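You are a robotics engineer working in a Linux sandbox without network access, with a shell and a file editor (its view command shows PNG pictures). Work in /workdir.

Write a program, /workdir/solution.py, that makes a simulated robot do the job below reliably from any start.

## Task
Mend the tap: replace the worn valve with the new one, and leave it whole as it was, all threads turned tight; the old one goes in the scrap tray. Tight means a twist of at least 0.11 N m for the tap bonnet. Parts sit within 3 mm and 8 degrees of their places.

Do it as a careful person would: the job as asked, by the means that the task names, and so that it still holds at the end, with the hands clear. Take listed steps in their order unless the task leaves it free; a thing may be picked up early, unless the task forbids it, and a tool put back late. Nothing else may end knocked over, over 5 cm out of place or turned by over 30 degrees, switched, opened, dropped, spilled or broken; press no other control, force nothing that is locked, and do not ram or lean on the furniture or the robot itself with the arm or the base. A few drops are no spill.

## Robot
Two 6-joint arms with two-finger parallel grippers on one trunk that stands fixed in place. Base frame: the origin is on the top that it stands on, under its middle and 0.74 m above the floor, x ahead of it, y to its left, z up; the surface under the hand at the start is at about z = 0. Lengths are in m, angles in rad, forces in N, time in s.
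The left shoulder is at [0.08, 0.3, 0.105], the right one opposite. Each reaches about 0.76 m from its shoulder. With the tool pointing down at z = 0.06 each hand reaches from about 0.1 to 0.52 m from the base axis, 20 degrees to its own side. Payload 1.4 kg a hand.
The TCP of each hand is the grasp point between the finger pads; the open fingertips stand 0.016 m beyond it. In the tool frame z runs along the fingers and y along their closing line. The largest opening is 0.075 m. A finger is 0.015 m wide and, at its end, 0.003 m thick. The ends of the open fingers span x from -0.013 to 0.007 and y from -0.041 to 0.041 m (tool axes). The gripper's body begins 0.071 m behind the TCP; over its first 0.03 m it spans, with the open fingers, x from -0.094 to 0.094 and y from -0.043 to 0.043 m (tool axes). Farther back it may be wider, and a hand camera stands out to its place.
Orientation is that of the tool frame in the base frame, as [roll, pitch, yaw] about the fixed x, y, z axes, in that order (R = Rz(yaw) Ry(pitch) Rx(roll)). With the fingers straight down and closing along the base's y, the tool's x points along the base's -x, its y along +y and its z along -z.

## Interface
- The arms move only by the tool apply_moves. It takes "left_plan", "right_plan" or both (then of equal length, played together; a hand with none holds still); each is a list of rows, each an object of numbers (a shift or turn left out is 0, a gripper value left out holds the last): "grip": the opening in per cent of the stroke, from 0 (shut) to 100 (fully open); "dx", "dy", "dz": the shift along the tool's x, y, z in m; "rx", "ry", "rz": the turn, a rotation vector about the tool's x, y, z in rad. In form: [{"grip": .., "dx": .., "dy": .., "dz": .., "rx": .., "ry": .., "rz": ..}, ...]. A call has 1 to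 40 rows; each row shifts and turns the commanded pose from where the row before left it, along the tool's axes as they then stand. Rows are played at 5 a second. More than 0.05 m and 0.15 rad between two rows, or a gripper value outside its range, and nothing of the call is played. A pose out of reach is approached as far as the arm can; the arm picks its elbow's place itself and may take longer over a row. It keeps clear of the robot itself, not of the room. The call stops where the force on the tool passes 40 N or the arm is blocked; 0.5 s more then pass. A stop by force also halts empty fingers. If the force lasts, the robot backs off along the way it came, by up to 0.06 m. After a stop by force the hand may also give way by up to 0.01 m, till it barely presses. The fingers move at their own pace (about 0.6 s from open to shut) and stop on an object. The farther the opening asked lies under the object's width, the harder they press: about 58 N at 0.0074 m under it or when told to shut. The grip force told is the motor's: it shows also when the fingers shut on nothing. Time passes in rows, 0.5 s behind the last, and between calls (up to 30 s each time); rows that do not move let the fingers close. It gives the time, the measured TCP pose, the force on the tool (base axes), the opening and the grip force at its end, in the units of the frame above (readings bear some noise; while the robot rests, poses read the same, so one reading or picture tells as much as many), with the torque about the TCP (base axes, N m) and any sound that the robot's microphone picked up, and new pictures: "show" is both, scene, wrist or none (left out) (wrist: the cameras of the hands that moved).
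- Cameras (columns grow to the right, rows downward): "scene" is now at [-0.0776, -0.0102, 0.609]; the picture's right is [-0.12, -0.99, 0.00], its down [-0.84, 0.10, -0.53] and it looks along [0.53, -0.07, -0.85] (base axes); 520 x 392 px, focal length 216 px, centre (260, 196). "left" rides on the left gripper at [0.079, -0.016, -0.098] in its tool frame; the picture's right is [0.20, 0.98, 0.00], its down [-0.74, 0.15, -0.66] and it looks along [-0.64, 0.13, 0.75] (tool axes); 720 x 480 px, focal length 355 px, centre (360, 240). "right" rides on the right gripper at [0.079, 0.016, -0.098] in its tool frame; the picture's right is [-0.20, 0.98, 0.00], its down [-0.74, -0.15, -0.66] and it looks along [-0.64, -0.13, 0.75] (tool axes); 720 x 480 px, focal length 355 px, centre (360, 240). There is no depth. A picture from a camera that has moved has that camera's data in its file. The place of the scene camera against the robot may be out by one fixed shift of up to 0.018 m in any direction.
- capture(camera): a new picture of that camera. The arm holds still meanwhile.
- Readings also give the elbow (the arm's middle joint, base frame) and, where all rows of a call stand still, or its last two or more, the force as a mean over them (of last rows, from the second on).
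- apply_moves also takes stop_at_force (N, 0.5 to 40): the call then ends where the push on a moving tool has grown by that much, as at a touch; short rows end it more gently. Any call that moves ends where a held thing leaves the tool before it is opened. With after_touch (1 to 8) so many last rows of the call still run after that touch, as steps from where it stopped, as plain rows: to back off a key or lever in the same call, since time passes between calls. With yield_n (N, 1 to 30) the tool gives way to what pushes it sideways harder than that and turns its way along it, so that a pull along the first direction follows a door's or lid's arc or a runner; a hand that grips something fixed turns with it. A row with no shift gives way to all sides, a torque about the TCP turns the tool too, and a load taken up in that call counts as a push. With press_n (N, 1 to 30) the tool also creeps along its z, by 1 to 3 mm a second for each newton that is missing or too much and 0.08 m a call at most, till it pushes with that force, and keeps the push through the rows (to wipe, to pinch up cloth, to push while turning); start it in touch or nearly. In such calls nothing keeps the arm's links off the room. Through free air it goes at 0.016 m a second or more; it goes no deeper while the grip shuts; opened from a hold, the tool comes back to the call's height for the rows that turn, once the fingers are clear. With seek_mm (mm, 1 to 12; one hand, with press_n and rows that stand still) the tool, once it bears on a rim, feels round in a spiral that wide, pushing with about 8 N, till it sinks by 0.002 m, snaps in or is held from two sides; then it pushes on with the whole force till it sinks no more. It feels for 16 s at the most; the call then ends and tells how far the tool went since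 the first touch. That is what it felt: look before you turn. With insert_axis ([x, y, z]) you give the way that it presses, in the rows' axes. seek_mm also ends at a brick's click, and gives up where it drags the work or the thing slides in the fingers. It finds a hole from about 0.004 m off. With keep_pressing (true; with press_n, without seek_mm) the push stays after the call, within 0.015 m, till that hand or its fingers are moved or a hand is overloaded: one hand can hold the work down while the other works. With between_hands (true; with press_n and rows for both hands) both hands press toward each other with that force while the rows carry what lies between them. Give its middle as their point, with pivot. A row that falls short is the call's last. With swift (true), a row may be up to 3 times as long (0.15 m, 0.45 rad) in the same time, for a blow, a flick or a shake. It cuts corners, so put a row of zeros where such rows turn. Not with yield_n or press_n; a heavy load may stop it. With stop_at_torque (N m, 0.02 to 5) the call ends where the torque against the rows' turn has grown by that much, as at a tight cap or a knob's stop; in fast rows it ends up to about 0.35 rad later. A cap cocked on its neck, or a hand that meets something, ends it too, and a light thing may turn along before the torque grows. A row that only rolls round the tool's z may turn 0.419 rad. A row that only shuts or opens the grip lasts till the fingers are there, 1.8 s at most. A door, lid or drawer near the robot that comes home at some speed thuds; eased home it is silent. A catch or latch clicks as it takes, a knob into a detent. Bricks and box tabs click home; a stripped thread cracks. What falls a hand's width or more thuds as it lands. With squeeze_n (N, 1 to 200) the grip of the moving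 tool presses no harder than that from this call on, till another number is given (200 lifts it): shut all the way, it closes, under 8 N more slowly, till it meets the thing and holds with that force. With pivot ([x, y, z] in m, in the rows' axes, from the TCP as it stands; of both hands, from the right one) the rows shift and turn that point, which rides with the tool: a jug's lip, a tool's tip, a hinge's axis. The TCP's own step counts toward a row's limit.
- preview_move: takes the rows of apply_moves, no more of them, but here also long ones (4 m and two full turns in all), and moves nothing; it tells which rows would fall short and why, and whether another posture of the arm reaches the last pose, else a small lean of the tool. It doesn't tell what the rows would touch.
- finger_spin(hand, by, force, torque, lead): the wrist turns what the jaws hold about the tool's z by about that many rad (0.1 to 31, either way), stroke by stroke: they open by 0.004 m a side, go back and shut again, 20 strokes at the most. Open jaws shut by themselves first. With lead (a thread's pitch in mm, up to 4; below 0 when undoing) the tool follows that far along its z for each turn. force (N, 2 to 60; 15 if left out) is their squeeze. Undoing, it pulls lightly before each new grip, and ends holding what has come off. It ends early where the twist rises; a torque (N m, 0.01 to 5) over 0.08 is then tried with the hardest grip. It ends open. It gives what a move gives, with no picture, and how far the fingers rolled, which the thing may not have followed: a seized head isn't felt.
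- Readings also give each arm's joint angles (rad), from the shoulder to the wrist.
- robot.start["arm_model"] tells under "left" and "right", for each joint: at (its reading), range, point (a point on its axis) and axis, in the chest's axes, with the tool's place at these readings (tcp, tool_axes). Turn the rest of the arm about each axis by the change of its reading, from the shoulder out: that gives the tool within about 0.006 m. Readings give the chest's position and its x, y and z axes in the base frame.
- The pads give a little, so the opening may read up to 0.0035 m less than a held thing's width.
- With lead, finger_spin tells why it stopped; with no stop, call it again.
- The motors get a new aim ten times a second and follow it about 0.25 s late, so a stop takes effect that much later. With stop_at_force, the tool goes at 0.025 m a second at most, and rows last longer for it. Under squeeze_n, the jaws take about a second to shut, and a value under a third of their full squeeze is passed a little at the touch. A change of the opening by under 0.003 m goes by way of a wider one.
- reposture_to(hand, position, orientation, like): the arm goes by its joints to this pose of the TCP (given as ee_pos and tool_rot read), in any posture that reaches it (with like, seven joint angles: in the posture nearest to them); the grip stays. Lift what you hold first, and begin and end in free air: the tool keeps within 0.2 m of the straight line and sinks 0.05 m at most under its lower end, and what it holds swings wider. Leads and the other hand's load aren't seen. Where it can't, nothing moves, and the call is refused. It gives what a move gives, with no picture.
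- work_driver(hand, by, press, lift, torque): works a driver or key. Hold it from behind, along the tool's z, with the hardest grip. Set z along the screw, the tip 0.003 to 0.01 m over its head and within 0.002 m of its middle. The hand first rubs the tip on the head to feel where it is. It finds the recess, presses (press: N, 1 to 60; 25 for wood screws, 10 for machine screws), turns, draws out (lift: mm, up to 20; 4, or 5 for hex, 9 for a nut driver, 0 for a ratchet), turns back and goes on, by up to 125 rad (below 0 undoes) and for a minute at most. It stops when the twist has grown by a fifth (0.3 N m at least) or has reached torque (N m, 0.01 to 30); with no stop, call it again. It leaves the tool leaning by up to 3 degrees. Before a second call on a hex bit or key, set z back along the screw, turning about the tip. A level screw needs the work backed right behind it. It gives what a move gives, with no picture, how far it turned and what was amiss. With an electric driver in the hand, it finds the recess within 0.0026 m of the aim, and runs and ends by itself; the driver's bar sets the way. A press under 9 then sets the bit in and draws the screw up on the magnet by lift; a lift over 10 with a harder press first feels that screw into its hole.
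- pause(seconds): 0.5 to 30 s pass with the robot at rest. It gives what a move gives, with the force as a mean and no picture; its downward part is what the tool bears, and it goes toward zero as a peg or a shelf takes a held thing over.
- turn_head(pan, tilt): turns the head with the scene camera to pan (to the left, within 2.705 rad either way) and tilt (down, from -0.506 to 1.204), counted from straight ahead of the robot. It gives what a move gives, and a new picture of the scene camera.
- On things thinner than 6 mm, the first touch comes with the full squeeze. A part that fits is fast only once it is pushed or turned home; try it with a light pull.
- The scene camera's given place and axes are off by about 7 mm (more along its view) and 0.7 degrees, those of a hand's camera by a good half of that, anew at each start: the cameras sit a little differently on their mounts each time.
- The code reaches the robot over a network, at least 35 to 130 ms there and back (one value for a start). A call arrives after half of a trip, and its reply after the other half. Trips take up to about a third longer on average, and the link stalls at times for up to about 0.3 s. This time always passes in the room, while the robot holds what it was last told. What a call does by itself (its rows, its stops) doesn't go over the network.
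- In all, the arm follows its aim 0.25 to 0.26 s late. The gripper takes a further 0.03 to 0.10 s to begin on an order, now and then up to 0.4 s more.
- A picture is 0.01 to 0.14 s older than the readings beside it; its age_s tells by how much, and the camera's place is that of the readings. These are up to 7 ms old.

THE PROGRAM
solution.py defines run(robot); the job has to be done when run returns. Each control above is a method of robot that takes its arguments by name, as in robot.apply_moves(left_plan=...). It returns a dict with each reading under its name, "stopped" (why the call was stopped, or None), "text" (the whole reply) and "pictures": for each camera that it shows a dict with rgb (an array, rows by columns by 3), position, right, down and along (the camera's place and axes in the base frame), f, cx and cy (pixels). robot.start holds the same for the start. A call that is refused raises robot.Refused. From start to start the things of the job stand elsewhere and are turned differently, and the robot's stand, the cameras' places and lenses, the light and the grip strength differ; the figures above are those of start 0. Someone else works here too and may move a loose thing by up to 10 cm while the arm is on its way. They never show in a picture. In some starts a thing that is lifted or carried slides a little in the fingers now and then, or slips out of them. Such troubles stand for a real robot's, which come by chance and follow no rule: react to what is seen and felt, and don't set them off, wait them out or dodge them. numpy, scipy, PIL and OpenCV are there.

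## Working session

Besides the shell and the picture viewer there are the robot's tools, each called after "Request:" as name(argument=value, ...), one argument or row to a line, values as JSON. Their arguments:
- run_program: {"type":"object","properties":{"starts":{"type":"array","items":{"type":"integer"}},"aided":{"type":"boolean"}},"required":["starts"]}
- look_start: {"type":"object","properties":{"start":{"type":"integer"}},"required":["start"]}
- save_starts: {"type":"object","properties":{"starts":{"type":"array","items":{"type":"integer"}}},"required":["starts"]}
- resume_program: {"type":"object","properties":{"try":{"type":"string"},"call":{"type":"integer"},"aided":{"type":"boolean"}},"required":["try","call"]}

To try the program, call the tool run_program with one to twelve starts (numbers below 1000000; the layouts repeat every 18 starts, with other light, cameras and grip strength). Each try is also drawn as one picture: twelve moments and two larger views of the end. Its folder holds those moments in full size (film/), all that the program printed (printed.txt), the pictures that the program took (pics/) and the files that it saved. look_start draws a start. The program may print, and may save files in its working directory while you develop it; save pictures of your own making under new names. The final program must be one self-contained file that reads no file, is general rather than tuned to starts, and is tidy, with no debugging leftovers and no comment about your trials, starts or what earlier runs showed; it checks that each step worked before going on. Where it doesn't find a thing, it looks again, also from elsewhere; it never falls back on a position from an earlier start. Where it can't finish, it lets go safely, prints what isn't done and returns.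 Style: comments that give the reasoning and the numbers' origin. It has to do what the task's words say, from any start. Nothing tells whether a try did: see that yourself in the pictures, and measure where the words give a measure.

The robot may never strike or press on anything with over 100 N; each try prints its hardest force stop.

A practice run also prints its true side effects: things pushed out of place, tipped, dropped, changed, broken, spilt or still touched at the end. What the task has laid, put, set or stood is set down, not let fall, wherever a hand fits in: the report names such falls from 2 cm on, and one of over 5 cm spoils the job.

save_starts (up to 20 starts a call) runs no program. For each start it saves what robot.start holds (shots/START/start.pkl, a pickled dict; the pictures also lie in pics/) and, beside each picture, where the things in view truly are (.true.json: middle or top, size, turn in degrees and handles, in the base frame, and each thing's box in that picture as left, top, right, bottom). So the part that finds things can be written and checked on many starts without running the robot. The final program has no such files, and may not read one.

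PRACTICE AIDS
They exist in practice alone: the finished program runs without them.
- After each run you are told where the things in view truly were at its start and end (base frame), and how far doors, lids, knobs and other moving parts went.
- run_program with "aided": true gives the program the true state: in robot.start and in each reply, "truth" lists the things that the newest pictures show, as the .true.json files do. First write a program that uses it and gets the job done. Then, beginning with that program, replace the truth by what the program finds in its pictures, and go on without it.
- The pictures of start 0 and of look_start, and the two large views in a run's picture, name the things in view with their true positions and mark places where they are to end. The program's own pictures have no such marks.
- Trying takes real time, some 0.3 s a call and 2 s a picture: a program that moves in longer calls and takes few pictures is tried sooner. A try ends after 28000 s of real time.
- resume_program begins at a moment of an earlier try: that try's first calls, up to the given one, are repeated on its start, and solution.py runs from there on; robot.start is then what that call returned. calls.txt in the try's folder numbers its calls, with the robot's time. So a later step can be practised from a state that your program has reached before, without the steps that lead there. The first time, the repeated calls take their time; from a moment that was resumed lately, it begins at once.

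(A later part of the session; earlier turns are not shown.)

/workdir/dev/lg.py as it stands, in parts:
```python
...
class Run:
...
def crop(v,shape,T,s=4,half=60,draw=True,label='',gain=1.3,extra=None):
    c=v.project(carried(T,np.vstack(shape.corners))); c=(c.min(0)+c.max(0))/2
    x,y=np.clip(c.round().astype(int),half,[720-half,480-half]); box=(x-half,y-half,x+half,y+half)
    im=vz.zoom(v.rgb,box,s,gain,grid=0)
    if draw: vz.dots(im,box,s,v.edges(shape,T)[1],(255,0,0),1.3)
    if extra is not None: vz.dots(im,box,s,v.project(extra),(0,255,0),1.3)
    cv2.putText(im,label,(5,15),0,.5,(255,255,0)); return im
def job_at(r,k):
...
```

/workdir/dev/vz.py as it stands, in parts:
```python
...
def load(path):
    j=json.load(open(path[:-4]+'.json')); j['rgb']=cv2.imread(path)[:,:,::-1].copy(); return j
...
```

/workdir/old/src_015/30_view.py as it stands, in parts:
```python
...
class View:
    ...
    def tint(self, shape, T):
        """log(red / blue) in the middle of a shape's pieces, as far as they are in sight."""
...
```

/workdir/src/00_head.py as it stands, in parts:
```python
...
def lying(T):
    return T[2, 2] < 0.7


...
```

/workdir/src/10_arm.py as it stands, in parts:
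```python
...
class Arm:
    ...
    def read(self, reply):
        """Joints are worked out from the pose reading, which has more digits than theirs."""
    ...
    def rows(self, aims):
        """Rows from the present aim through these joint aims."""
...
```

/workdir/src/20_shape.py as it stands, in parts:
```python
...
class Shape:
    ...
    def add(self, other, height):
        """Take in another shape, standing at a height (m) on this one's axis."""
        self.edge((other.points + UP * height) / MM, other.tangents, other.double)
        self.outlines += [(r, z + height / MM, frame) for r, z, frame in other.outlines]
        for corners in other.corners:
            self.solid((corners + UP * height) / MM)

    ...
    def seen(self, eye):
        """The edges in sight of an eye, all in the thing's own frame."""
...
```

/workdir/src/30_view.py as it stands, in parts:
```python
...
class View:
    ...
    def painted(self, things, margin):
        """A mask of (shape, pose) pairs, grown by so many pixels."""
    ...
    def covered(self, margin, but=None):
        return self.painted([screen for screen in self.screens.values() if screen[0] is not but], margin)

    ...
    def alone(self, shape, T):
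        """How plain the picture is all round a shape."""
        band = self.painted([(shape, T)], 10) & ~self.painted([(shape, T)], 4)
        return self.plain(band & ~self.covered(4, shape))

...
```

```bash
cd /workdir && cat src/50_bench.py src/60_hand.py
```

```text
class Bench:
    """What the head's camera tells about the bench: roughly, but all at once."""

    def __init__(self, picture):
        self.view = View(picture, frame_of(picture))
        self.leaflet = self.find_leaflet()

    def find_leaflet(self):
        """The leaflet's pose, from the nearest long edge where the grey bench turns to paper."""
        view, best = self.view, (0.0, None)
        along = np.c_[np.zeros(60), np.linspace(-0.15, 0.15, 60), np.zeros(60)]
        for x in np.arange(0.25, 0.62, 0.002):
            for yaw in np.radians(np.arange(-30, 31, 1.5)):
                T = upright([x, -0.13, 0], yaw)
                near, far = (view.sample(view.light, carried(T, along + [d, 0, 0])) for d in (-0.004, 0.004))
                share = np.clip((far - near) / 0.15, -1, 1).mean()
                if share > best[0]:
                    best = (share, T)
            if best[0] > 0.6 and x > best[1][0, 3] + 0.01:
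                return best[1]
        return best[1]

    def shift(self, error):
        """Take in how far from the head's guess the hand found the tap: up to 30 mm, if it is the same thing."""
        if np.linalg.norm(error[:2]) < 0.045:
            self.view.camera[:2, 3] += error[:2]
            self.leaflet[:2, 3] += error[:2]

    def on_top(self, points):
        """Which points lie in front of the leaflet."""
        return carried(inv(self.leaflet), points)[..., 0] < 0

    def levers(self, foot):
        """Where blue things stand at the lever's height, the nearest to a foot first."""
        view = self.view
        spots = [view.on_level(blob, 0.126).mean(0) for blob in view.blobs(view.blue(), 25)]
        return sorted(spots, key=lambda p: np.linalg.norm((p - foot)[:2]))

    def free(self, points):
        """For points of the bench, how far the plain top reaches all round."""
        view, cell = self.view, 2 * MM
        xs, ys = np.arange(0, 0.5, cell), np.arange(-0.45, 0.15, cell)
        cells = grid(xs, ys, [0.0])
        smooth = view.sample(view.slope, cells, 1.0) < PLAIN
        smooth = (smooth & self.on_top(cells)).reshape(len(xs), len(ys))
        plain = np.zeros(smooth.shape, np.uint8)
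        columns, rows = view.blobs(smooth, 1)[0].T
        plain[rows, columns] = 1
        room = cv2.distanceTransform(np.pad(plain, 1), cv2.DIST_L2, 5)[1:-1, 1:-1] * cell
        i, j = np.round((points[:, :2] - [xs[0], ys[0]]) / cell).astype(int).T
        return room[i, j]


# ---------------------------------------------------------------- handling

# The fingertips, or the foot of a held part, pass 10 mm over the tap from here.
CRUISE = 0.16
PADS = np.array([-1.5, 0, 11]) * MM  # the middle of the pads, 5 mm from their ends, in the tool's frame
SQUEEZE = 38  # N; on the bonnet's 18 mm radius the pads then pass on over 0.6 N m


class Hand:
    """Moves the hand, clear of all that is known to be on the bench."""

    def __init__(self, arm, eyes):
        self.arm, self.eyes = arm, eyes
        self.leaflet = leaflet_shape()

    def obstacles(self, but=None):
        eyes = self.eyes
        return [(thing.shape, thing.place) for thing in eyes.on_bench() if thing is not but] + [
            (eyes.tap_shape(eyes.stack), eyes.tap()), (self.leaflet, eyes.bench.leaflet)]

    def clearance(self, T, opening, obstacles):
        """The hand's least distance from obstacles, on its way straight down to T."""
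        points = np.vstack([carried(raised(T, h), hand_points(opening)) for h in (0, 0.02, 0.04, 0.07)])
        return min(shape.distance(carried(inv(place), points)) for shape, place in obstacles)

    @staticmethod
    def off_bench(T, opening, least):
        """T, raised to keep the whole hand so far over the bench; None if that takes over 4 mm."""
        lift = least - carried(T, hand_points(opening))[:, 2].min()
        return raised(T, max(lift, 0)) if lift < 4 * MM else None

    def route(self, T, height=CRUISE):
        """Up, across and over T; round the arm's own foot, and without a turn past the wrist's stop."""
        arm = self.arm
        ends = [pose([*end[:2, 3], max(height, end[2, 3])], end[:3, :3]) for end in (arm.tool(), T)]
        foot = np.r_[arm.points[0, :2], 0]
        radii = [np.linalg.norm((end[:3, 3] - foot)[:2]) for end in ends]
        yaws = [arm.bearing(end[:3, 3]) + wrap(yaw_of(end) - arm.bearing(end[:3, 3])) for end in ends]
        leans = [rotvec(tool_at([0, 0, 0], yaw)[:3, :3].T @ end[:3, :3]) for yaw, end in zip(yaws, ends)]
        rise = int(np.ceil((ends[0][2, 3] - arm.tool()[2, 3]) / 0.02))
        poses = [nudged(arm.tool(), gap(arm.tool(), ends[0]) * k / rise) for k in range(1, rise + 1)]
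        n = int(max(np.linalg.norm(gap(*ends)[:3]) / 0.025, abs(yaws[1] - yaws[0]) / 0.13)) + 1
        for s in np.arange(1, n + 1) / n:
            p, yaw, lean = ((1 - s) * a + s * b for a, b in ([end[:3, 3] for end in ends], yaws, leans))
            out = (p - foot) * [1, 1, 0]
            p = p + out * max(min(*radii, 0.17) / np.linalg.norm(out) - 1, 0)
            poses.append(tool_at(p, yaw) @ pose(R=rot(lean)))
        return poses

    def travel(self, T, opening=None, height=CRUISE):
        self.arm.follow(self.route(T, height), opening)

    def reaches(self, T, margin):
        """Ask the robot whether the way to T, and a margin round T, keep clear of its own body."""
        arm = self.arm
        route = self.route(T)
        poses = route[2::3] + [route[-1], nudged(T, gap(T, route[-1]) / 2)]
        poses += [pose(d) @ T for d in grid([-margin, margin], [-margin, margin], [-margin / 2])]
        reply = arm.robot.preview_move(right_plan=arm.rows([arm.solve(way, lean=True) for way in poses]))
        return "fall short" not in reply["text"]

    def choose(self, options, opening, but=None, least=4 * MM):
        """The best of (cost, tool pose) options: more clearance counts, up to 15 mm."""
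        arm, obstacles, ranked = self.arm, self.obstacles(but), []
        for cost, T in options:
            if abs(wrap(yaw_of(T) - arm.bearing(T[:3, 3]))) < 1.95 and arm.room(arm.solve(T)) > 0.03:
                clear = self.clearance(T, opening, obstacles)
                if clear > least:
                    ranked.append((cost - min(clear, 15 * MM) / (5 * MM), T))
        ranked.sort(key=lambda option: option[0])
        return next((T for margin in (6 * MM, 0) for _, T in ranked[:30] if self.reaches(T, margin)), None)

    def in_sight(self, T, part, place):
        """The share of a part's edges that other things leave open to the camera at T."""
        eye = (T @ self.arm.seat())[:3, 3]
        points = carried(place, part.shape.points)
        hidden = np.zeros(len(points), bool)
        for shape, where in self.obstacles(part):
            hidden |= shape.hides(carried(inv(where), points), carried(inv(where), eye))
        return 1 - hidden.mean()

    @staticmethod
    def grasp(part, place, yaw, pitch=0.0):
        """The tool's pose with the pads on a part that is at this place."""
        return tool_at(carried(place, UP * part.hold), yaw, pitch) @ pose(-PADS)

    def holds(self, part):
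        return abs(self.arm.width - part.width) < 3 * MM

    def close_on(self, part, place):
        """Shut the fingers on a part that is at this place."""
        arm = self.arm
        arm.relax(0, squeeze_n=SQUEEZE)
        if not self.holds(part):
            arm.grip(0)
        if not self.holds(part):
            raise Trouble(f"the fingers missed the {part.name}")
        part.in_hand = part.gripped = inv(arm.tool()) @ place
        part.in_hand[1, 3] = 0
        part.place, self.eyes.held = None, part

    def look(self):
        """A picture with a part in hand, which must still be there."""
        part = self.eyes.held
        if not self.holds(part):
            raise Trouble(f"the {part.name} has left the fingers")
        return self.eyes.look()

    def let_go(self, part):
        self.arm.relax()
        self.arm.grip(part.opening)
        self.eyes.held = None

    def lower(self, T, beyond=5 * MM):
        """Come down onto T and aim so far beyond it; gives the height over T where the tool rests.

        The arm gives about 1 mm per newton. Going in stages, and ending where
        the tool lags, keeps the push on an obstacle under 8 N.
        """
        over = self.arm.tool()[2, 3] - T[2, 3]
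        while True:
            aim = over - 7 * MM if over > 3 * MM else -beyond
            self.arm.move(raised(T, aim), pace=1.5 * MM, free=False)
            over = self.arm.tool()[2, 3] - T[2, 3]
            if aim == -beyond or over > aim + 3.5 * MM:
                return over
```

```bash
cd /workdir && cat src/70_job.py
```

```text
# ---------------------------------------------------------------- the job

PITCH = 2 * MM      # of the bonnet's right-hand thread
THREAD = 6 * MM     # three turns
HALF_STROKE = 1.8   # the wrist rolls 2.06 rad either way
# The wrist's friction reads as 0.05 to 0.1 N m, so this is well over the 0.11 asked for.
TIGHT = 0.27
# Reach, bearing and roll of poses from which the hand's camera covers the whole bench.
LOOKOUTS = [(0.2, 0.9, 0), (0.28, 0.6, 0), (0.13, 1.2, -0.6), (0.28, 1.2, 0.6), (0.13, 0, 1.2),
            (0.28, 0.6, -0.6), (0.28, 1.2, 1.2), (0.2, 0, -1.2), (0.28, 0.9, -1.8), (0.28, 0.3, -1.2)]


class Job:
    def __init__(self, robot):
        self.robot, self.arm = robot, Arm(robot)
        valve = dict(seat=73, entry=95, slack=1.2, width=7.8, hold=32)
        self.worn = Part("worn valve", valve_shape(), **valve, tint=BROWN)
        self.valve = Part("new valve", valve_shape(), **valve)
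        self.spring = Part("spring", spring_shape(), seat=89, entry=120, slack=1.6, width=13, hold=15, coiled=True)
        self.bonnet = Part("bonnet", bonnet_shape(), seat=84, entry=95, slack=0.7, width=36, hold=9, rise=11)
        self.lever = Part("lever", lever_shape(), seat=111.5, entry=125.5, slack=1, width=28.2, hold=8,
                          rise=4, tint=BLUE, bladed=True)
        self.tray = Thing("scrap tray", tray_shape())
        self.bench = Bench(robot.turn_head(pan=-0.45, tilt=1.1)["pictures"]["scene"])
        self.eyes = Eyes(self.arm, self.bench, [self.worn, self.spring, self.bonnet, self.lever],
                         [self.valve], self.tray)
        self.hand = Hand(self.arm, self.eyes)

    # -------------------------------------------------------- looking

    def over_tap(self, roll=0.0, height=CRUISE):
        p = self.eyes.tap()[:3, 3]
        return tool_at(p + UP * height, self.arm.bearing(p) + roll)

    def lookout(self, reach, bearing, roll):
        return upright(self.arm.points[0] * [1, 1, 0], bearing) @ tool_at([reach, 0, CRUISE], roll)

    def find_tap(self):
        """Find the tap by its blue lever: where the head saw one, else anywhere within reach."""
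        arm, eyes, bench = self.arm, self.eyes, self.bench
        middle = np.array([-12 * MM, 0, 0])  # of the lever's blue patch, from the tap's axis
        spots = bench.levers(arm.points[0])[:2] + [self.lookout(*at)[:3, 3] for at in LOOKOUTS[:5]]
        for spot in spots:
            # The arm may still be 15 mm out, so this first look is from higher up.
            self.hand.travel(tool_at([*(spot - middle)[:2], 0.19], arm.bearing(spot)), STROKE, 0.19)
            view = eyes.snap()
            eyes.see_fingers(view) or eyes.see_fingers(view, search=True)
            for blob in view.blobs(view.blue(), 600):
                blue = view.on_level(blob, 0.126).mean(0)
                arm.state[TAP] = (blue - middle)[:2]
                if eyes.see_tap(eyes.aimed(view), reach=30):
                    return spot - middle
        raise Trouble("the tap was not found")

    def survey(self):
        """Find everything. Seeing the tap from very different postures also calibrates the arm."""
        arm, eyes, bench = self.arm, self.eyes, self.bench
        eyes.see_fingers(eyes.aimed(View(self.robot.start["pictures"]["right"], None)), search=True)
        spot = self.find_tap()
        bearing, seen = arm.bearing(eyes.tap()[:3, 3]), 0
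        for T in (self.over_tap(-1.2), self.lookout(0.13, bearing, 0), self.lookout(0.3, bearing + 0.6, -1.9),
                  self.over_tap(0.3), self.over_tap(1.5)):
            self.hand.travel(T)
            view = eyes.snap()
            eyes.see_fingers(view)
            seen += eyes.see_tap(view, reach=12) or eyes.see_tap(view)
            if self.valve.place is None:
                eyes.find(view, self.valve)
        if seen < 3:
            raise Trouble("the tap was not seen well enough to work on it")
        bench.shift(eyes.tap()[:3, 3] - spot)
        eyes.find_tray(bench.view)
        for thing in (self.tray, self.valve):
            if thing.place is None:
                self.search(thing)

    def search(self, thing):
        """Look from one place after another, first from those that face where it last was."""
        if thing.place is not None:
            thing.last, thing.place = thing.place[:3, 3], None
        poses = [self.lookout(*at) for at in LOOKOUTS]
        if thing.last is not None:
            # The middle of the picture falls on the bench 0.12 m ahead of the fingers.
            poses.sort(key=lambda T: np.linalg.norm((carried(T, [-0.12, 0, 0]) - thing.last)[:2]))
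        best = CLEAR + 0.05
        for T in poses:
            self.hand.travel(T, None if self.eyes.held else STROKE)
            best = max(best, self.eyes.find(self.eyes.look(), thing, best))
            if best > SURE:
                break
        if thing.place is None:
            raise Trouble(f"the {thing.name} was not found")

    def see_on_tap(self, part):
        """Look for a part on the tap, from up to three sides."""
        eyes = self.eyes
        if part in eyes.stack:
            eyes.unstack(part)
        for roll in (0.0, -1.0, 1.0):
            self.hand.travel(self.over_tap(roll), STROKE)
            if eyes.see_on_tap(eyes.look(), part):
                return True
        return False

    # -------------------------------------------------------- on the bench

    def grasps(self, part):
        """(cost, tool pose) options for a loose part. The nearer the fingers are to its axis, the better."""
        hand, place = self.hand, part.place
        yaws, pitches = np.arange(0, 2 * np.pi, 0.2), [0, -0.25, 0.25, -0.5, 0.5]
        if lying(place):
            yaws, pitches = np.arctan2(place[1, 2], place[0, 2]) + np.array([0, np.pi]), np.arange(-0.8, 0.8, 0.1)
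        elif part.bladed:
            yaws = heading(place) + np.array([0, -0.35, 0.35, np.pi])
        for yaw, pitch in grid(yaws, pitches):
            T = hand.off_bench(hand.grasp(part, place, yaw, pitch), part.opening, 2 * MM)
            if T is not None:
                cost = 6 * askew(inv(T) @ place) + 0.5 * abs(wrap(yaw - self.arm.bearing(T[:3, 3])))
                cost += 3 * part.bladed * abs(wrap(yaw - heading(place)))
                yield cost - 3 * hand.in_sight(raised(T, 0.02), part, place), T

    def pick_up(self, part):
        """Come down on a loose part, looking on the way, for someone may move it."""
        arm, eyes, hand = self.arm, self.eyes, self.hand
        if part.place is None:
            self.search(part)
        T = hand.choose(self.grasps(part), part.opening, part)
        if T is None:
            raise Trouble(f"the {part.name} is out of reach")
        grasp = inv(part.place) @ T
        hand.travel(T, part.opening)
        for height, reach in ((75 * MM, 12), (30 * MM, 4), (0, 0)):
            arm.move(raised(part.place @ grasp, height), pace=12 * MM)
            view = eyes.look()
            if not eyes.see(view, part, reach):
                eyes.find(view, part) or self.search(part)
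                raise Trouble(f"the {part.name} was not where it had been")
        arm.trim(part.place @ grasp)
        hand.close_on(part, part.place)
        arm.move(raised(arm.tool(), 20 * MM), pace=8 * MM)
        hand.look()

    def stand(self, part, spot, least):
        """The best tool pose for standing the held part on a spot, or None.

        A part that was taken lying needs a hand that leans far over. Where the
        bench is in the way of that, the part is let go tilted and rocks upright.
        """
        hand, bearing, options = self.hand, self.arm.bearing(spot), []
        lean = np.arctan2(-part.in_hand[0, 2], -part.in_hand[2, 2])
        for yaw, tilt in grid(np.arange(0, 2 * np.pi, 0.3), np.linspace(0, lean, 1 + int(abs(lean) / 0.1))):
            T = part.resting(spot, rot(UP * yaw) @ rot(part.in_hand[1, :3] * tilt)) @ inv(part.in_hand)
            T = hand.off_bench(T, part.opening, 0)
            if T is not None:
                # The lever is to be taken again with its blade toward the arm.
                options.append((20 * abs(tilt) + 0.5 * abs(wrap((yaw if part.bladed else yaw_of(T)) - bearing)), T))
        return hand.choose(options, part.opening, least=least)

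    def set_down(self, part, T):
        """Lower the held part from over the tool pose T until it stands, and let go."""
        arm, eyes, hand = self.arm, self.eyes, self.hand
        arm.move(raised(T, 15 * MM), pace=15 * MM)
        view = hand.look()
        if part is self.worn and not eyes.see_tray(view):
            raise Trouble("the scrap tray is not where it had been")
        hand.lower(T, 7 * MM)
        place = arm.tool() @ part.in_hand
        hand.let_go(part)
        part.place = upright(place[:3, 3], heading(place))
        part.cov = spread(2, 0.5, 0.02, 0.05)
        arm.move(raised(arm.tool(), 25 * MM), pace=8 * MM)
        return eyes.see(eyes.look(), part, 6)

    def park(self, part):
        """Stand the held part on bare bench, near the tap but a hand's room from everything."""
        arm, eyes, hand = self.arm, self.eyes, self.hand
        spots = grid(np.arange(0.1, 0.4, 0.01), np.arange(-0.33, 0.05, 0.01), [0.0])
        reach = np.linalg.norm((spots - arm.points[0])[:, :2], axis=1)
        away = np.linalg.norm(spots - carried(eyes.tap(), [0.015, 0, 0]), axis=1)
        good = (self.bench.free(spots) > 0.03) & (reach > 0.17) & (reach < 0.38) & (away > 0.1)
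        taken = [thing.place[:3, 3] for thing in eyes.on_bench()]
        for spot in spots[good][np.argsort(away[good])][::2]:
            if all(np.linalg.norm(spot - other) > 0.085 for other in taken):
                T = self.stand(part, spot, 12 * MM)
                if T is not None:
                    hand.travel(T)
                    if eyes.see_room(hand.look(), spot):
                        self.set_down(part, T)
                        return
                    taken.append(spot)
        raise Trouble(f"there is no room to set the {part.name} down")

    def scrap(self, part):
        """Stand the held part in the middle of the tray."""
        eyes, hand, tray = self.eyes, self.hand, self.tray
        for _ in range(3):
            T = None if tray.place is None else self.stand(part, carried(tray.place, UP * 4 * MM), 4 * MM)
            if T is not None:
                hand.travel(T)
                if eyes.see_tray(hand.look()):
                    break
            self.search(tray)
        else:
            raise Trouble("the scrap tray is out of reach")
        if not self.set_down(part, T):
            self.search(part)
        if not self.scrapped(part):
            raise Trouble(f"the {part.name} is not in the tray")

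    def scrapped(self, part):
        if part.place is None or self.tray.place is None:
            return False
        middle = carried(inv(self.tray.place) @ part.place, part.middle)
        return (np.abs(middle) < np.array([35, 47, 35]) * MM).all()

    # -------------------------------------------------------- at the tap

    def grip_on_tap(self, part, roll, height=CRUISE):
        """Grip the tap's top part where it sits."""
        arm, eyes, hand = self.arm, self.eyes, self.hand
        yaw = 0.0 if part is self.lever else arm.bearing(eyes.tap()[:3, 3]) + roll

        def goal(over=0.0):
            return hand.grasp(part, raised(eyes.tap(), part.level + over), yaw)
        hand.travel(goal(), part.opening, height)
        if height:
            arm.move(goal(10 * MM), pace=10 * MM)
            eyes.look()
            arm.move(goal(), pace=4 * MM)
        arm.trim(goal())
        hand.close_on(part, eyes.tap() @ upright(UP * part.level, part.heading))

    def turn_bonnet(self, angle, pace, push=0.0, **options):
        """Turn the held bonnet round the tap's axis, following the thread."""
        arm, axis, part = self.arm, self.eyes.tap(), self.bonnet
        T, n = inv(axis) @ raised(arm.tool(), -push), int(np.ceil(abs(angle) / pace))
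        arm.follow([axis @ upright(UP * PITCH * a / (2 * np.pi), a) @ T for a in angle * np.arange(1, n + 1) / n],
                   free=False, **options)
        part.level = np.clip(part.level + PITCH * angle / (2 * np.pi), part.seat, part.seat + THREAD)

    def undo_bonnet(self):
        """Stroke by stroke, until the bonnet follows a light pull (6 mm of aim, about 8 N)."""
        arm, part = self.arm, self.bonnet
        for stroke in range(9):
            self.grip_on_tap(part, -HALF_STROKE, 0 if stroke else CRUISE)
            self.turn_bonnet(2 * HALF_STROKE, 0.14)
            if part.level > part.seat + THREAD - MM:
                T = arm.tool()
                arm.move(raised(T, 6 * MM), pace=2 * MM, free=False)
                if arm.tool()[2, 3] - T[2, 3] > 4 * MM:
                    return
            self.hand.let_go(part)
        raise Trouble("the bonnet does not come undone")

    def take_off(self, part):
        arm, hand = self.arm, self.hand
        if part is self.bonnet:
            self.undo_bonnet()
        else:
            self.grip_on_tap(part, 0.0)
        arm.move(raised(arm.tool(), max(part.entry - part.level, 0) + 3 * MM), pace=3 * MM, free=False)
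        self.eyes.unstack(part)
        hand.travel(arm.tool())
        hand.look()

    def lead_in(self, part, roll, level):
        """Bring the held part down into its place until it rests, with its foot at that level.

        A part that misses is lifted and tried a little aside, in a widening
        spiral; dragged over the rim it would tilt in the fingers.
        """
        arm, eyes, hand = self.arm, self.eyes, self.hand
        yaw = 0.0 if part is self.lever else arm.bearing(eyes.tap()[:3, 3]) + roll - yaw_of(inv(part.in_hand))

        def goal(level, aside=np.zeros(3)):
            return eyes.tap() @ upright(aside + UP * level, yaw) @ inv(part.in_hand)
        if askew(part.in_hand) > 0.35 or arm.room(arm.solve(goal(level))) < 0.01:
            raise Trouble(f"the {part.name} is held awkwardly")
        hand.travel(goal(level))
        hand.look()
        for attempt in range(14):
            arm.move(goal(part.entry + 4 * MM), pace=4 * MM)
            hand.look()
            aside = rot(UP * 2.4 * attempt)[:, 0] * 0.6 * part.slack * np.sqrt(max(attempt - 1, 0))
            arm.trim(goal(part.entry + 2 * MM, aside), 0.35 * MM, part.in_hand[:3, 3])
            arm.dip(arm.tool()[2, 3] - goal(part.entry - 3 * MM)[2, 3])
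            if hand.lower(goal(level, aside)) < 2 * MM:
                part.level = level
                eyes.stack.append(part)
                return goal(level)
        raise Trouble(f"the {part.name} does not go into its place")

    def snap_on(self, part):
        """Press the lever home, in steps of about 5 N, until it is heard to snap."""
        self.arm.heard = ""
        T = self.lead_in(part, 0.0, part.seat + MM)
        for beyond in (10, 15, 20):
            self.hand.lower(T, beyond * MM)
            if "snap" in self.arm.heard:
                return
        raise Trouble("the lever does not snap on")

    def screw_on(self, part):
        """Turn the bonnet down under a light push: quickly at first, then feeling for the twist."""
        arm, twist = self.arm, 0.0
        self.lead_in(part, HALF_STROKE, part.seat + THREAD)
        for stroke in range(8):
            if stroke:
                self.hand.let_go(part)
                self.grip_on_tap(part, HALF_STROKE, 0)
            left, push = 2 * HALF_STROKE, 3 * MM
            while left > 0.01:
                # The twist rises over the last 0.4 rad, and steeply at the very end.
                step = 1.2 if part.level > part.seat + 1.5 * MM else 0.15 if twist < 0.14 else 0.05
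                self.turn_bonnet(-min(step, left), 0.14 if step > 1 else 0.075, push)
                left, push, twist = left - step, 0.0, max(twist, arm.reply["right_ft_torque"][2])
                if twist > TIGHT:
                    return
        raise Trouble("the bonnet does not get tight")

    # -------------------------------------------------------- the steps

    def remove(self, part):
        if part in self.eyes.stack:
            self.take_off(part)
        elif part is self.worn and not self.scrapped(part):
            self.pick_up(part)
        else:
            return
        (self.scrap if part is self.worn else self.park)(part)

    def install(self, part):
        if part in self.eyes.stack:
            self.take_off(part)
        else:
            self.pick_up(part)
        if part is self.bonnet:
            self.screw_on(part)
        elif part is self.lever:
            self.snap_on(part)
        else:
            self.lead_in(part, 0.0, part.seat)
        self.hand.let_go(part)
        if not self.see_on_tap(part) or part.level > part.seat + 3 * MM or abs(part.heading) > 0.09:
            raise Trouble(f"the {part.name} does not sit in its place")
        part.level = part.seat

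    def free_hand(self, part):
        """After a trouble: leave the part where it is safe, on the tap or on the bench."""
        arm, eyes, hand = self.arm, self.eyes, self.hand
        if eyes.held and hand.holds(part) and part not in eyes.stack:
            self.park(part)
        elif eyes.held or arm.width < part.opening - 4 * MM:
            if part.place is None:
                part.last = arm.tool()[:3, 3]
            hand.let_go(part)
        hand.travel(arm.tool())

    def persist(self, step, part):
        """Do a step; after a trouble, see where the part has got to and begin the step anew."""
        for attempts_left in range(6, -1, -1):
            try:
                if attempts_left < 6:
                    self.free_hand(part)
                    if part.place is None and not self.see_on_tap(part):
                        self.search(part)
                return step(part)
            except Trouble as trouble:
                if not attempts_left:
                    raise
                print(f"Trying again, since {trouble}.")

    def mend(self):
        steps = [(self.remove, part) for part in (self.lever, self.bonnet, self.spring, self.worn)]
        steps += [(self.install, part) for part in (self.valve, self.spring, self.bonnet, self.lever)]
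        try:
            self.survey()
            while steps:
                self.persist(*steps[0])
                steps.pop(0)
            print("The tap is mended.")
        except Trouble as trouble:
            print(f"Stopped, since {trouble}. Not done:",
                  ", ".join(f"{step.__name__} the {part.name}" for step, part in steps))
        with suppress(Trouble):
            if steps:
                self.free_hand(steps[0][1])
            self.hand.travel(self.arm.tool(), height=0.22)


def run(robot):
    Job(robot).mend()
```

```bash
cd /workdir && cat dev/mk.sh dev/tail.py dev/x_drop1.py dev/t2.py dev/cands.py dev/lg.py dev/sum.sh dev/show.sh dev/ed.py
```

```text
#!/bin/bash
cd /workdir; cat src/*.py dev/tail.py "$@" > solution.py; python3 -c "import solution" && echo ok


# ======================= dev tail =======================
import pickle as _pk, traceback as _tb, sys as _sys, functools as _ft, time as _time
np.set_printoptions(precision=1, suppress=True, linewidth=220)
LOG=[]; TXT=[]; NCALL=[0]; JOB=[None]; CHK={}
def say(*a): TXT.append(f'[{NCALL[0]}] '+' '.join(str(x) for x in a))
class Spy:
    def __init__(s,r): s._r=r; s.start=r.start; s.Refused=r.Refused; s.truth={}
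    def __getstate__(s): return {}
    def __getattr__(s,name):
        if name.startswith('_'): raise AttributeError(name)
        f=getattr(s._r,name)
        def call(**kw):
            o=f(**kw); NCALL[0]+=1
            if o.get('truth'): s.truth={t['name']:t for t in o['truth']}
            rec={k:v for k,v in o.items() if k not in('pictures',)}
            rec['pictures']={c:{k:(cv2.imencode('.png',np.asarray(v))[1].tobytes() if k=='rgb' else v) for k,v in p.items()} for c,p in (o.get('pictures') or {}).items()}
            j=JOB[0]; stk=[]; fr=_sys._getframe(1)
            while fr is not None and fr.f_code.co_name!='run':
                if fr.f_code.co_name not in('w','<genexpr>'): stk.append(fr.f_code.co_name)
                fr=fr.f_back
            info={'stack':stk[::-1]}
            if j is not None and hasattr(j,'eyes'):
                e=j.eyes; info.update(state=j.arm.state.copy(),q=j.arm.q.copy(),aim=j.arm.aim.copy(),width=j.arm.width,held=e.held and (e.held.name,e.held.in_hand.copy()),
                    places={t.name:t.place.copy() for t in e.on_bench()},parts=[p.name for p in e.stack])
            LOG.append((name,kw,rec,info))
            extra=[l for l in o.get('text','').split('\n') if not l.startswith(('time_s','left_','right_','chest','head pan','right joints allow'))]
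            if name!='preview_move' and name!='capture' and (o.get('stopped') or any(extra)): say('  !',name,'>'.join(stk[::-1][1:]),'|',o.get('stopped'),'|',' '.join(extra)[:300])
            return o
        return call
def _wrap(cls,name,before=None,after=None):
    f=getattr(cls,name)
    @_ft.wraps(f)
    def w(s,*a,**k):
        if before: before(s,*a,**k)
        r=f(s,*a,**k)
        if after: after(s,r,*a,**k)
        return r
    setattr(cls,name,w)
def _nm(a): return ' '.join(x.name for x in a if isinstance(x,Thing))
LAST=[None]
def _fit(s,r,*a,**k): LAST[0]=r
_wrap(View,'fit',after=_fit)
def _cal(s,r,v,shape,place,*a,**k):
    d,_,sh=LAST[0]
    if place==s.tap: d=gap(pose(UP*.1),nudged(np.eye(4),d)@pose(UP*.1))
    say('   cal','tap' if place==s.tap else 'fing',int(r),f'{sh:.2f}',d*1000)
_wrap(Eyes,'calibrate',after=_cal)
def _see(s,r,v,p,*a,**k): say('   see',p.name,int(r),f'{LAST[0][2]:.2f}',LAST[0][0]*1000,None if p.place is None else p.place[:3,3]*1000)
_wrap(Eyes,'see',after=_see)
_wrap(Eyes,'find',after=lambda s,r,v,p,*a,**k: say('   find',p.name,'%.2f'%r,None if p.place is None else p.place[:3,3]*1000))
_N=[0]
_wrap(Arm,'trim',before=lambda *a,**k:_N.__setitem__(0,NCALL[0]),after=lambda s,r,T,w=0,tip=(0,0,0): say('   trim',NCALL[0]-_N[0],(carried(s.tool(),tip)-carried(T,tip))*1000,gap(T,s.tool())[3:]*1000))
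def _foot(j): 
    p=j.eyes.held; return ((j.arm.tool()@p.in_hand)[:3,3]-j.eyes.tap()[:3,3]-UP*p.entry)*1000
_wrap(Arm,'dip',after=lambda s,r,*a: say('   dip',_foot(JOB[0])))
_wrap(Eyes,'see_held',after=lambda s,r,v: say('   held',int(r),f'{LAST[0][2]:.2f}',s.held.in_hand[:3,3]*1000,s.held.in_hand[:2,2]*1000,round(np.degrees(wrap(heading(s.held.in_hand)-np.pi)),1) if s.held.bladed else ''))
_wrap(Hand,'lower',after=lambda s,r,T,*a,**k: say('   lower',gap(T,s.arm.tool())*1000,s.arm.reply['right_ft_force']))
_wrap(Hand,'close_on',after=lambda s,r,p,*a,**k: say('   close',p.name,s.arm.width,p.in_hand[:3,3]*1000))
_wrap(Eyes,'see_on_tap',after=lambda s,r,v,p: say('   on_tap',p.name,r and (round((p.level-p.seat)*1000,1),round(np.degrees(p.heading),1))))
_wrap(Eyes,'see_tray',after=lambda s,r,v: say('   tray',int(r)))
_wrap(Eyes,'see_room',after=lambda s,r,v,p: say('   room',int(r)))
_wrap(Job,'screw_on',after=lambda s,r,p: say('   twist',s.arm.reply['right_ft_torque'][2]))
_init=Trouble.__init__
def _tr(s,*a): _init(s,*a); say('TROUBLE',*a)
Trouble.__init__=_tr
def _step(name):
    def before(s,*a,**k):
        say(name,_nm(a),'t=%.0f'%s.arm.reply['time_s'])
        if _sys._getframe(2).f_code.co_name=='mend': CHK[NCALL[0]]=(name,_nm(a),_pk.dumps(_state(s)))
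    return before
def _state(j):
    a=j.arm; e=j.eyes
    return dict(arm={k:v for k,v in a.__dict__.items() if k not in('robot','reply')},stack=[p.name for p in e.stack],untouched=e.untouched,held=e.held and e.held.name,
        things={t.name:{k:v for k,v in t.__dict__.items() if k in('place','cov','in_hand','gripped','level','last','heading')} for t in e.parts+[e.tray]})
for _n,_f in list(vars(Job).items()):
    if callable(_f) and _n not in('__init__','mend','over_tap','lookout','stand','grasps','turn_bonnet','scrapped','grip_on_tap','remove','install'): _wrap(Job,_n,before=_step(_n))
_wrap(Job,'__init__',before=lambda s,*a: JOB.__setitem__(0,s))
_run=run
def run(robot):
    spy=Spy(robot); t0=_time.process_time()
    try: _run(spy)
    except Exception:
        say(_tb.format_exc()); print(_tb.format_exc()[-600:])
    finally:
        say('cpu',round(_time.process_time()-t0),'pics',sum(len(l[2]['pictures']) for l in LOG))
        st={k:v for k,v in robot.start.items()}
        _pk.dump(dict(start=st,log=LOG,chk=CHK),open('log.pkl','wb')); open('log.txt','w').write('\n'.join(TXT)+'\n')

def _mend(s):
    s.survey(); rng=np.random.default_rng(int(abs(s.arm.state[0])*1e7))
    for part in (s.lever,s.bonnet,s.spring,s.worn,s.valve):
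        try:
            s.pick_up(part) if part is s.valve else s.take_off(part)
            spots = grid(np.arange(0.1, 0.4, 0.01), np.arange(-0.33, 0.05, 0.01), [0.0])
            away = np.linalg.norm(spots - s.eyes.tap()[:3,3], axis=1); reach=np.linalg.norm((spots - s.arm.points[0])[:, :2], axis=1)
            spots=spots[(s.bench.free(spots)>.03)&(away>.07)&(away<.14)&(reach>.17)&(reach<.36)]; p=spots[rng.integers(len(spots))]
            route=s.hand.route(tool_at(p,s.arm.bearing(p)))
            rows=s.arm.rows([s.arm.solve(T,lean=True) for T in route])
            rows[max(len(rows)-3,0)]['grip']=100*(part.width+.006)/STROKE
            s.arm.read(s.robot.apply_moves(right_plan=rows)); s.arm.aim=s.arm.solve(route[-1],lean=True)
            s.eyes.held=None; say('dropped',part.name,p); s.eyes.look()
        except Trouble: pass
    for at in LOOKOUTS:
        s.hand.travel(s.lookout(*at),STROKE); s.eyes.look()
Job.mend=_mend
exec(open('/workdir/dev/lg.py').read())
C=pickle.load(open('/tmp/cands30.pkl','rb'))+pickle.load(open('/tmp/cands32.pkl','rb'))
R={s:Run('020_start%d'%s) for s in (30,31,32,33)}; seen=set(); rows=[]
def outlined(v,shape,T):
    mask=v.painted([(shape,T)],0).astype(np.float32); sm=cv2.GaussianBlur(mask,(0,0),1.5)
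    rim=(mask>0)&~(cv2.erode(mask,np.ones((3,3)))>0)&~v.covered(3,shape)
    gx,gy=cv2.Sobel(sm,cv2.CV_32F,1,0)[rim],cv2.Sobel(sm,cv2.CV_32F,0,1)[rim]
    kinds=np.round(np.arctan2(gy,gx)*8/np.pi).astype(int)%8
    M=np.array([cv2.dilate(m,np.ones((3,3)))[rim] for m in v.edge_maps]); val=M[kinds,np.arange(len(kinds))]
    return val.mean(),(val>.12).mean(),(cv2.dilate(v.slope,np.ones((3,3)))[rim]>.02).mean()
last=None
for s,k,n,T,sh,err,tilt in sorted(C,key=lambda c:(c[0],c[1],-c[4])):
    key=(s,k,n,lying(T),tuple((T[:2,3]*50).round()))
    if key in seen: continue
    seen.add(key)
    if last!=(s,k): j,v=job_at(R[s],k); last=(s,k)
    part={p.name:p for p in j.eyes.parts}[n]; a=v.alone(part.shape,T)
    good=err<5 and lying(T)==(tilt>45) and (n,s,k,'g') not in seen
    if good: seen.add((n,s,k,'g'))
    elif err<5 and lying(T)==(tilt>45): continue
    if a>.6: rows.append((good,n,'L' if lying(T) else 'U',sh,a,*outlined(v,part.shape,T),err))
for g in (True,False):
    rr=[x for x in rows if x[0]==g]; print(g,len(rr))
    for x in (sorted(rr,key=lambda x:x[6])[:14] if g else sorted(rr,key=lambda x:-x[6]-x[3])[:22]): print('  ',x[1],x[2],' '.join('%.2f'%y for y in x[3:8]),'%.0f'%x[8])
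exec(open('/workdir/dev/lg.py').read())
TN={'bonnet':'tap bonnet','spring':'valve spring','new valve':'new valve','worn valve':'worn valve'}
out=[]
for s in map(int,sys.argv[1:]):
  r=Run('020_start%d'%s); truth={}
  for k in r.pics(): truth.update(r.truth(k))
  for n,tn in TN.items():
    t=truth[tn]
    for k in r.pics()[-10:]:
        j,v=job_at(r,k); part={p.name:p for p in j.eyes.parts}[n]; part.place=None; m=j.eyes.match; fits=[]
        def mm(*a,**kw): fits.append(m(*a,**kw)); return fits[-1]
        j.eyes.match=mm; j.eyes.find(v,part,.99); del j.eyes.match
        for T,_,sh in fits:
            if sh>.35: out.append((s,k,n,T,sh,np.linalg.norm((carried(T,part.middle)-t['centre']-np.r_[j.arm.state[TAP]-[.246,-.16],0])[:2])*1000,t['tilt']))
pickle.dump(out,open('/tmp/cands%s.pkl'%sys.argv[1],'wb'))
import sys,glob,pickle,time,json,os
sys.path.insert(0,'/workdir/dev')
exec(''.join(open(f).read() for f in sorted(glob.glob('/workdir/src/*.py'))))
import vz
np.set_printoptions(precision=1, suppress=True, linewidth=220)
class R: pass
class Run:
    def __init__(s,name):
        s.dir=f'/workdir/runs/{name}'; d=pickle.load(open(s.dir+'/log.pkl','rb')); s.start,s.log,s.chk=d['start'],[None]+d['log'],d['chk']
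        r=R(); r.start=s.start; s.arm=Arm(r)
    def at(s,k,after=False):
        "arm as at reply k (state before that reply was used)"
        name,kw,o,info=s.log[k]; a=s.arm
        if 'q' in info: a.q=info['q'].copy(); a.state=info['state'].copy(); a.width=info['width']; a.aim=info['aim']
        if after and k+1<len(s.log): a.state=s.log[k+1][3]['state'].copy()
        if 'right_ee_pos' in o: a.read(o)
        return a
    def pic(s,k,cam='right'):
        p=dict(s.log[k][2]['pictures'][cam]); p['rgb']=cv2.imdecode(np.frombuffer(p['rgb'],np.uint8),-1); return p
    def view(s,k):
        a=s.at(k,True); return View(s.pic(k),a.tool()@a.seat())
    def truth(s,k): return {t['name']:t for t in s.log[k][2].get('truth') or []}
    def pics(s): return [k for k in range(1,len(s.log)) if 'right' in s.log[k][2]['pictures']]
SH={'lever':lever_shape,'bonnet':bonnet_shape,'spring':spring_shape,'new valve':valve_shape,'worn valve':valve_shape}
def crop(v,shape,T,s=4,half=60,draw=True,label='',gain=1.3,extra=None):
    c=v.project(carried(T,np.vstack(shape.corners))); c=(c.min(0)+c.max(0))/2
    x,y=np.clip(c.round().astype(int),half,[720-half,480-half]); box=(x-half,y-half,x+half,y+half)
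    im=vz.zoom(v.rgb,box,s,gain,grid=0)
    if draw: vz.dots(im,box,s,v.edges(shape,T)[1],(255,0,0),1.3)
    if extra is not None: vz.dots(im,box,s,v.project(extra),(0,255,0),1.3)
    cv2.putText(im,label,(5,15),0,.5,(255,255,0)); return im
def job_at(r,k):
    "a Job with the knowledge it had when picture k came"
    class RB:
        start=r.start
        def turn_head(s,**kw): return {'pictures':{'scene':r.pic(1,'scene')}}
    if not hasattr(r,'job'): r.job=Job(RB())
    j=r.job; a=r.at(k); i=r.log[k][3]; cov=j.arm.cov
    j.arm.q,j.arm.state,j.arm.width=a.q.copy(),a.state.copy(),a.width
    by={t.name:t for t in j.eyes.parts+[j.tray]}
    for t in by.values(): t.place=i['places'].get(t.name)
    j.eyes.stack[:]=[by[n] for n in i['parts']]
    j.eyes.untouched=min(len(l[3]['parts']) for l in r.log[1:k+1] if 'parts' in l[3])
    j.eyes.held=i['held'] and by[i['held'][0]]
    if j.eyes.held: j.eyes.held.in_hand=j.eyes.held.gripped=i['held'][1]
    return j,j.eyes.aimed(View(r.pic(k),None))
#!/bin/bash
# sum.sh 019 : anomalies per start
cd /workdir
for d in $(ls -dv runs/$1_start*); do echo -n "${d#runs/}: "; grep "lead_in\|dip" $d/log.txt | awk '{printf "%s", ($2=="lead_in"? " "substr($3,1,1) : ".")}'; echo -n " tw $(grep twist $d/log.txt | awk '{printf "%s ", $NF}')"; grep "  on_tap" $d/log.txt | sed 's/.*on_tap [a-z ]*//; s/np.float64//g; s/[() ]//g' | tr '\n' ' '; echo -n " cal0:$(grep -c 'cal .* 0 0' $d/log.txt) held0:$(grep -c 'held 0' $d/log.txt) see0:$(grep -c 'see .* 0 0' $d/log.txt) "; grep "TROUBLE\|Trace\| ! " $d/log.txt | grep -v "heard: pop\|heard: snap" | cut -c1-140 | tr '\n' ';'; echo; done
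#!/bin/bash
# show.sh run [from to]
f=/workdir/runs/$1/log.txt
grep -v "cal tap 1\|cal fing 1" $f | awk -F'[][]' -v a=${2:-0} -v b=${3:-9999} '$2>=a && $2<=b' | cut -c1-${W:-170}
def sub(f,a,b):
    f='/workdir/'+f; s=open(f).read(); assert s.count(a)==1,(f,a,s.count(a)); open(f,'w').write(s.replace(a,b))
def between(f,a,b,new):
    f='/workdir/'+f; s=open(f).read(); i=s.index(a); j=s.index(b,i) if b else len(s); open(f,'w').write(s[:i]+new+s[j:])
HEAD,ARM,SHAPE,MOD,VIEW,EYES,BENCH,HAND,JOB=['src/'+n+'.py' for n in '00_head 10_arm 20_shape 25_models 30_view 40_eyes 50_bench 60_hand 70_job'.split()]
```

```bash
cd /workdir && cat > dev/t3.py <<'EOF'
exec(open('/workdir/dev/lg.py').read())
C=pickle.load(open('/tmp/cands30.pkl','rb'))+pickle.load(open('/tmp/cands32.pkl','rb'))
R={s:Run('020_start%d'%s) for s in (30,31,32,33)}; seen=set(); rows=[]
def outlined(v,shape,T):
    mask=v.painted([(shape,T)],0).astype(np.float32); sm=cv2.GaussianBlur(mask,(0,0),1.5)
    rim=(mask>0)&~(cv2.erode(mask,np.ones((3,3)))>0)&~v.covered(3,shape)
    gx,gy=cv2.Sobel(sm,cv2.CV_32F,1,0)[rim],cv2.Sobel(sm,cv2.CV_32F,0,1)[rim]
    kinds=np.round(np.arctan2(gy,gx)*8/np.pi).astype(int)%8
    M=np.array([cv2.dilate(m,np.ones((3,3)))[rim] for m in v.edge_maps]); val=M[kinds,np.arange(len(kinds))]
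    band = v.painted([(shape, T)], 10) & ~v.painted([(shape, T)], 4)& ~v.covered(4, shape)
    ins=(mask>0)&~v.covered(3,shape)
    return (val>.12).mean(), np.median(v.light[ins])-np.median(v.light[band]), np.median(v.light[ins]), np.median(v.tint[band])
last=None; ims=[]
for s,k,n,T,sh,err,tilt in sorted(C,key=lambda c:(c[0],c[1],-c[4])):
    key=(s,k,n,lying(T),tuple((T[:2,3]*50).round()))
    if key in seen: continue
    seen.add(key)
    if last!=(s,k): j,v=job_at(R[s],k); last=(s,k)
    part={p.name:p for p in j.eyes.parts}[n]; a=v.alone(part.shape,T)
    good=err<5 and lying(T)==(tilt>45) and (n,s,k,'g') not in seen
    if good: seen.add((n,s,k,'g'))
    elif err<5 and lying(T)==(tilt>45): continue
    if a>.75:
        o=outlined(v,part.shape,T); rows.append((good,n,'L' if lying(T) else 'U',sh,a,*o,err))
        if not good and o[0]>.88 and sh>.42: ims.append(crop(v,part.shape,T,2,50,label='%s %.2f %.2f'%(n[:5],sh,o[1])))
for n in ('bonnet','spring','new valve','worn valve'):
    for g in (True,False):
        rr=np.array([x[3:9] for x in rows if x[0]==g and x[1]==n and (g or x[5]>.88)])
        if len(rr): print(n,g,len(rr),'share,alone,outl,contrast,light,bandtint','min',' '.join('%.2f'%y for y in rr.min(0)),'max',' '.join('%.2f'%y for y in rr.max(0)))
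ims=ims[:24]; ims+= [ims[0]*0]*(-len(ims)%6)
cv2.imwrite('/tmp/a.png',np.vstack([np.hstack(ims[i:i+6]) for i in range(0,len(ims),6)])[...,::-1])
EOF
python3 dev/t3.py
```

```text
bonnet True 17 share,alone,outl,contrast,light,bandtint min 0.43 0.78 0.94 0.05 4.87 -0.12 max 0.73 0.99 1.00 0.40 5.22 -0.02
bonnet False 24 share,alone,outl,contrast,light,bandtint min 0.36 0.77 0.90 -1.10 3.68 -0.12 max 0.55 0.94 1.00 0.19 4.91 -0.02
spring True 8 share,alone,outl,contrast,light,bandtint min 0.60 0.88 1.00 -0.46 4.32 -0.12 max 0.83 1.00 1.00 0.03 4.85 -0.07
new valve True 7 share,alone,outl,contrast,light,bandtint min 0.71 0.89 1.00 -0.13 4.91 -0.13 max 0.86 1.00 1.00 0.38 5.26 -0.02
new valve False 5 share,alone,outl,contrast,light,bandtint min 0.40 0.76 0.88 -1.19 3.62 -0.10 max 0.56 0.88 1.00 0.25 5.07 -0.02
worn valve True 17 share,alone,outl,contrast,light,bandtint min 0.47 0.84 0.94 -0.71 3.99 -0.11 max 0.89 0.98 1.00 -0.34 4.46 -0.02
worn valve False 15 share,alone,outl,contrast,light,bandtint min 0.35 0.78 0.88 -0.73 4.00 -0.11 max 0.58 0.98 1.00 -0.01 4.87 1.03/workdir/dev/t3.py:12: RuntimeWarning: Mean of empty slice.
  return (val>.12).mean(), np.median(v.light[ins])-np.median(v.light[band]), np.median(v.light[ins]), np.median(v.tint[band])
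numpy/_core/_methods.py:144: RuntimeWarning: invalid value encountered in scalar divide
  ret = ret.dtype.type(ret / rcount)
numpy/_core/fromnumeric.py:3860: RuntimeWarning: Mean of empty slice.
  return _methods._mean(a, axis=axis, dtype=dtype,
numpy/_core/_methods.py:144: RuntimeWarning: invalid value encountered in divide
  ret = ret.dtype.type(ret / rcount)
```

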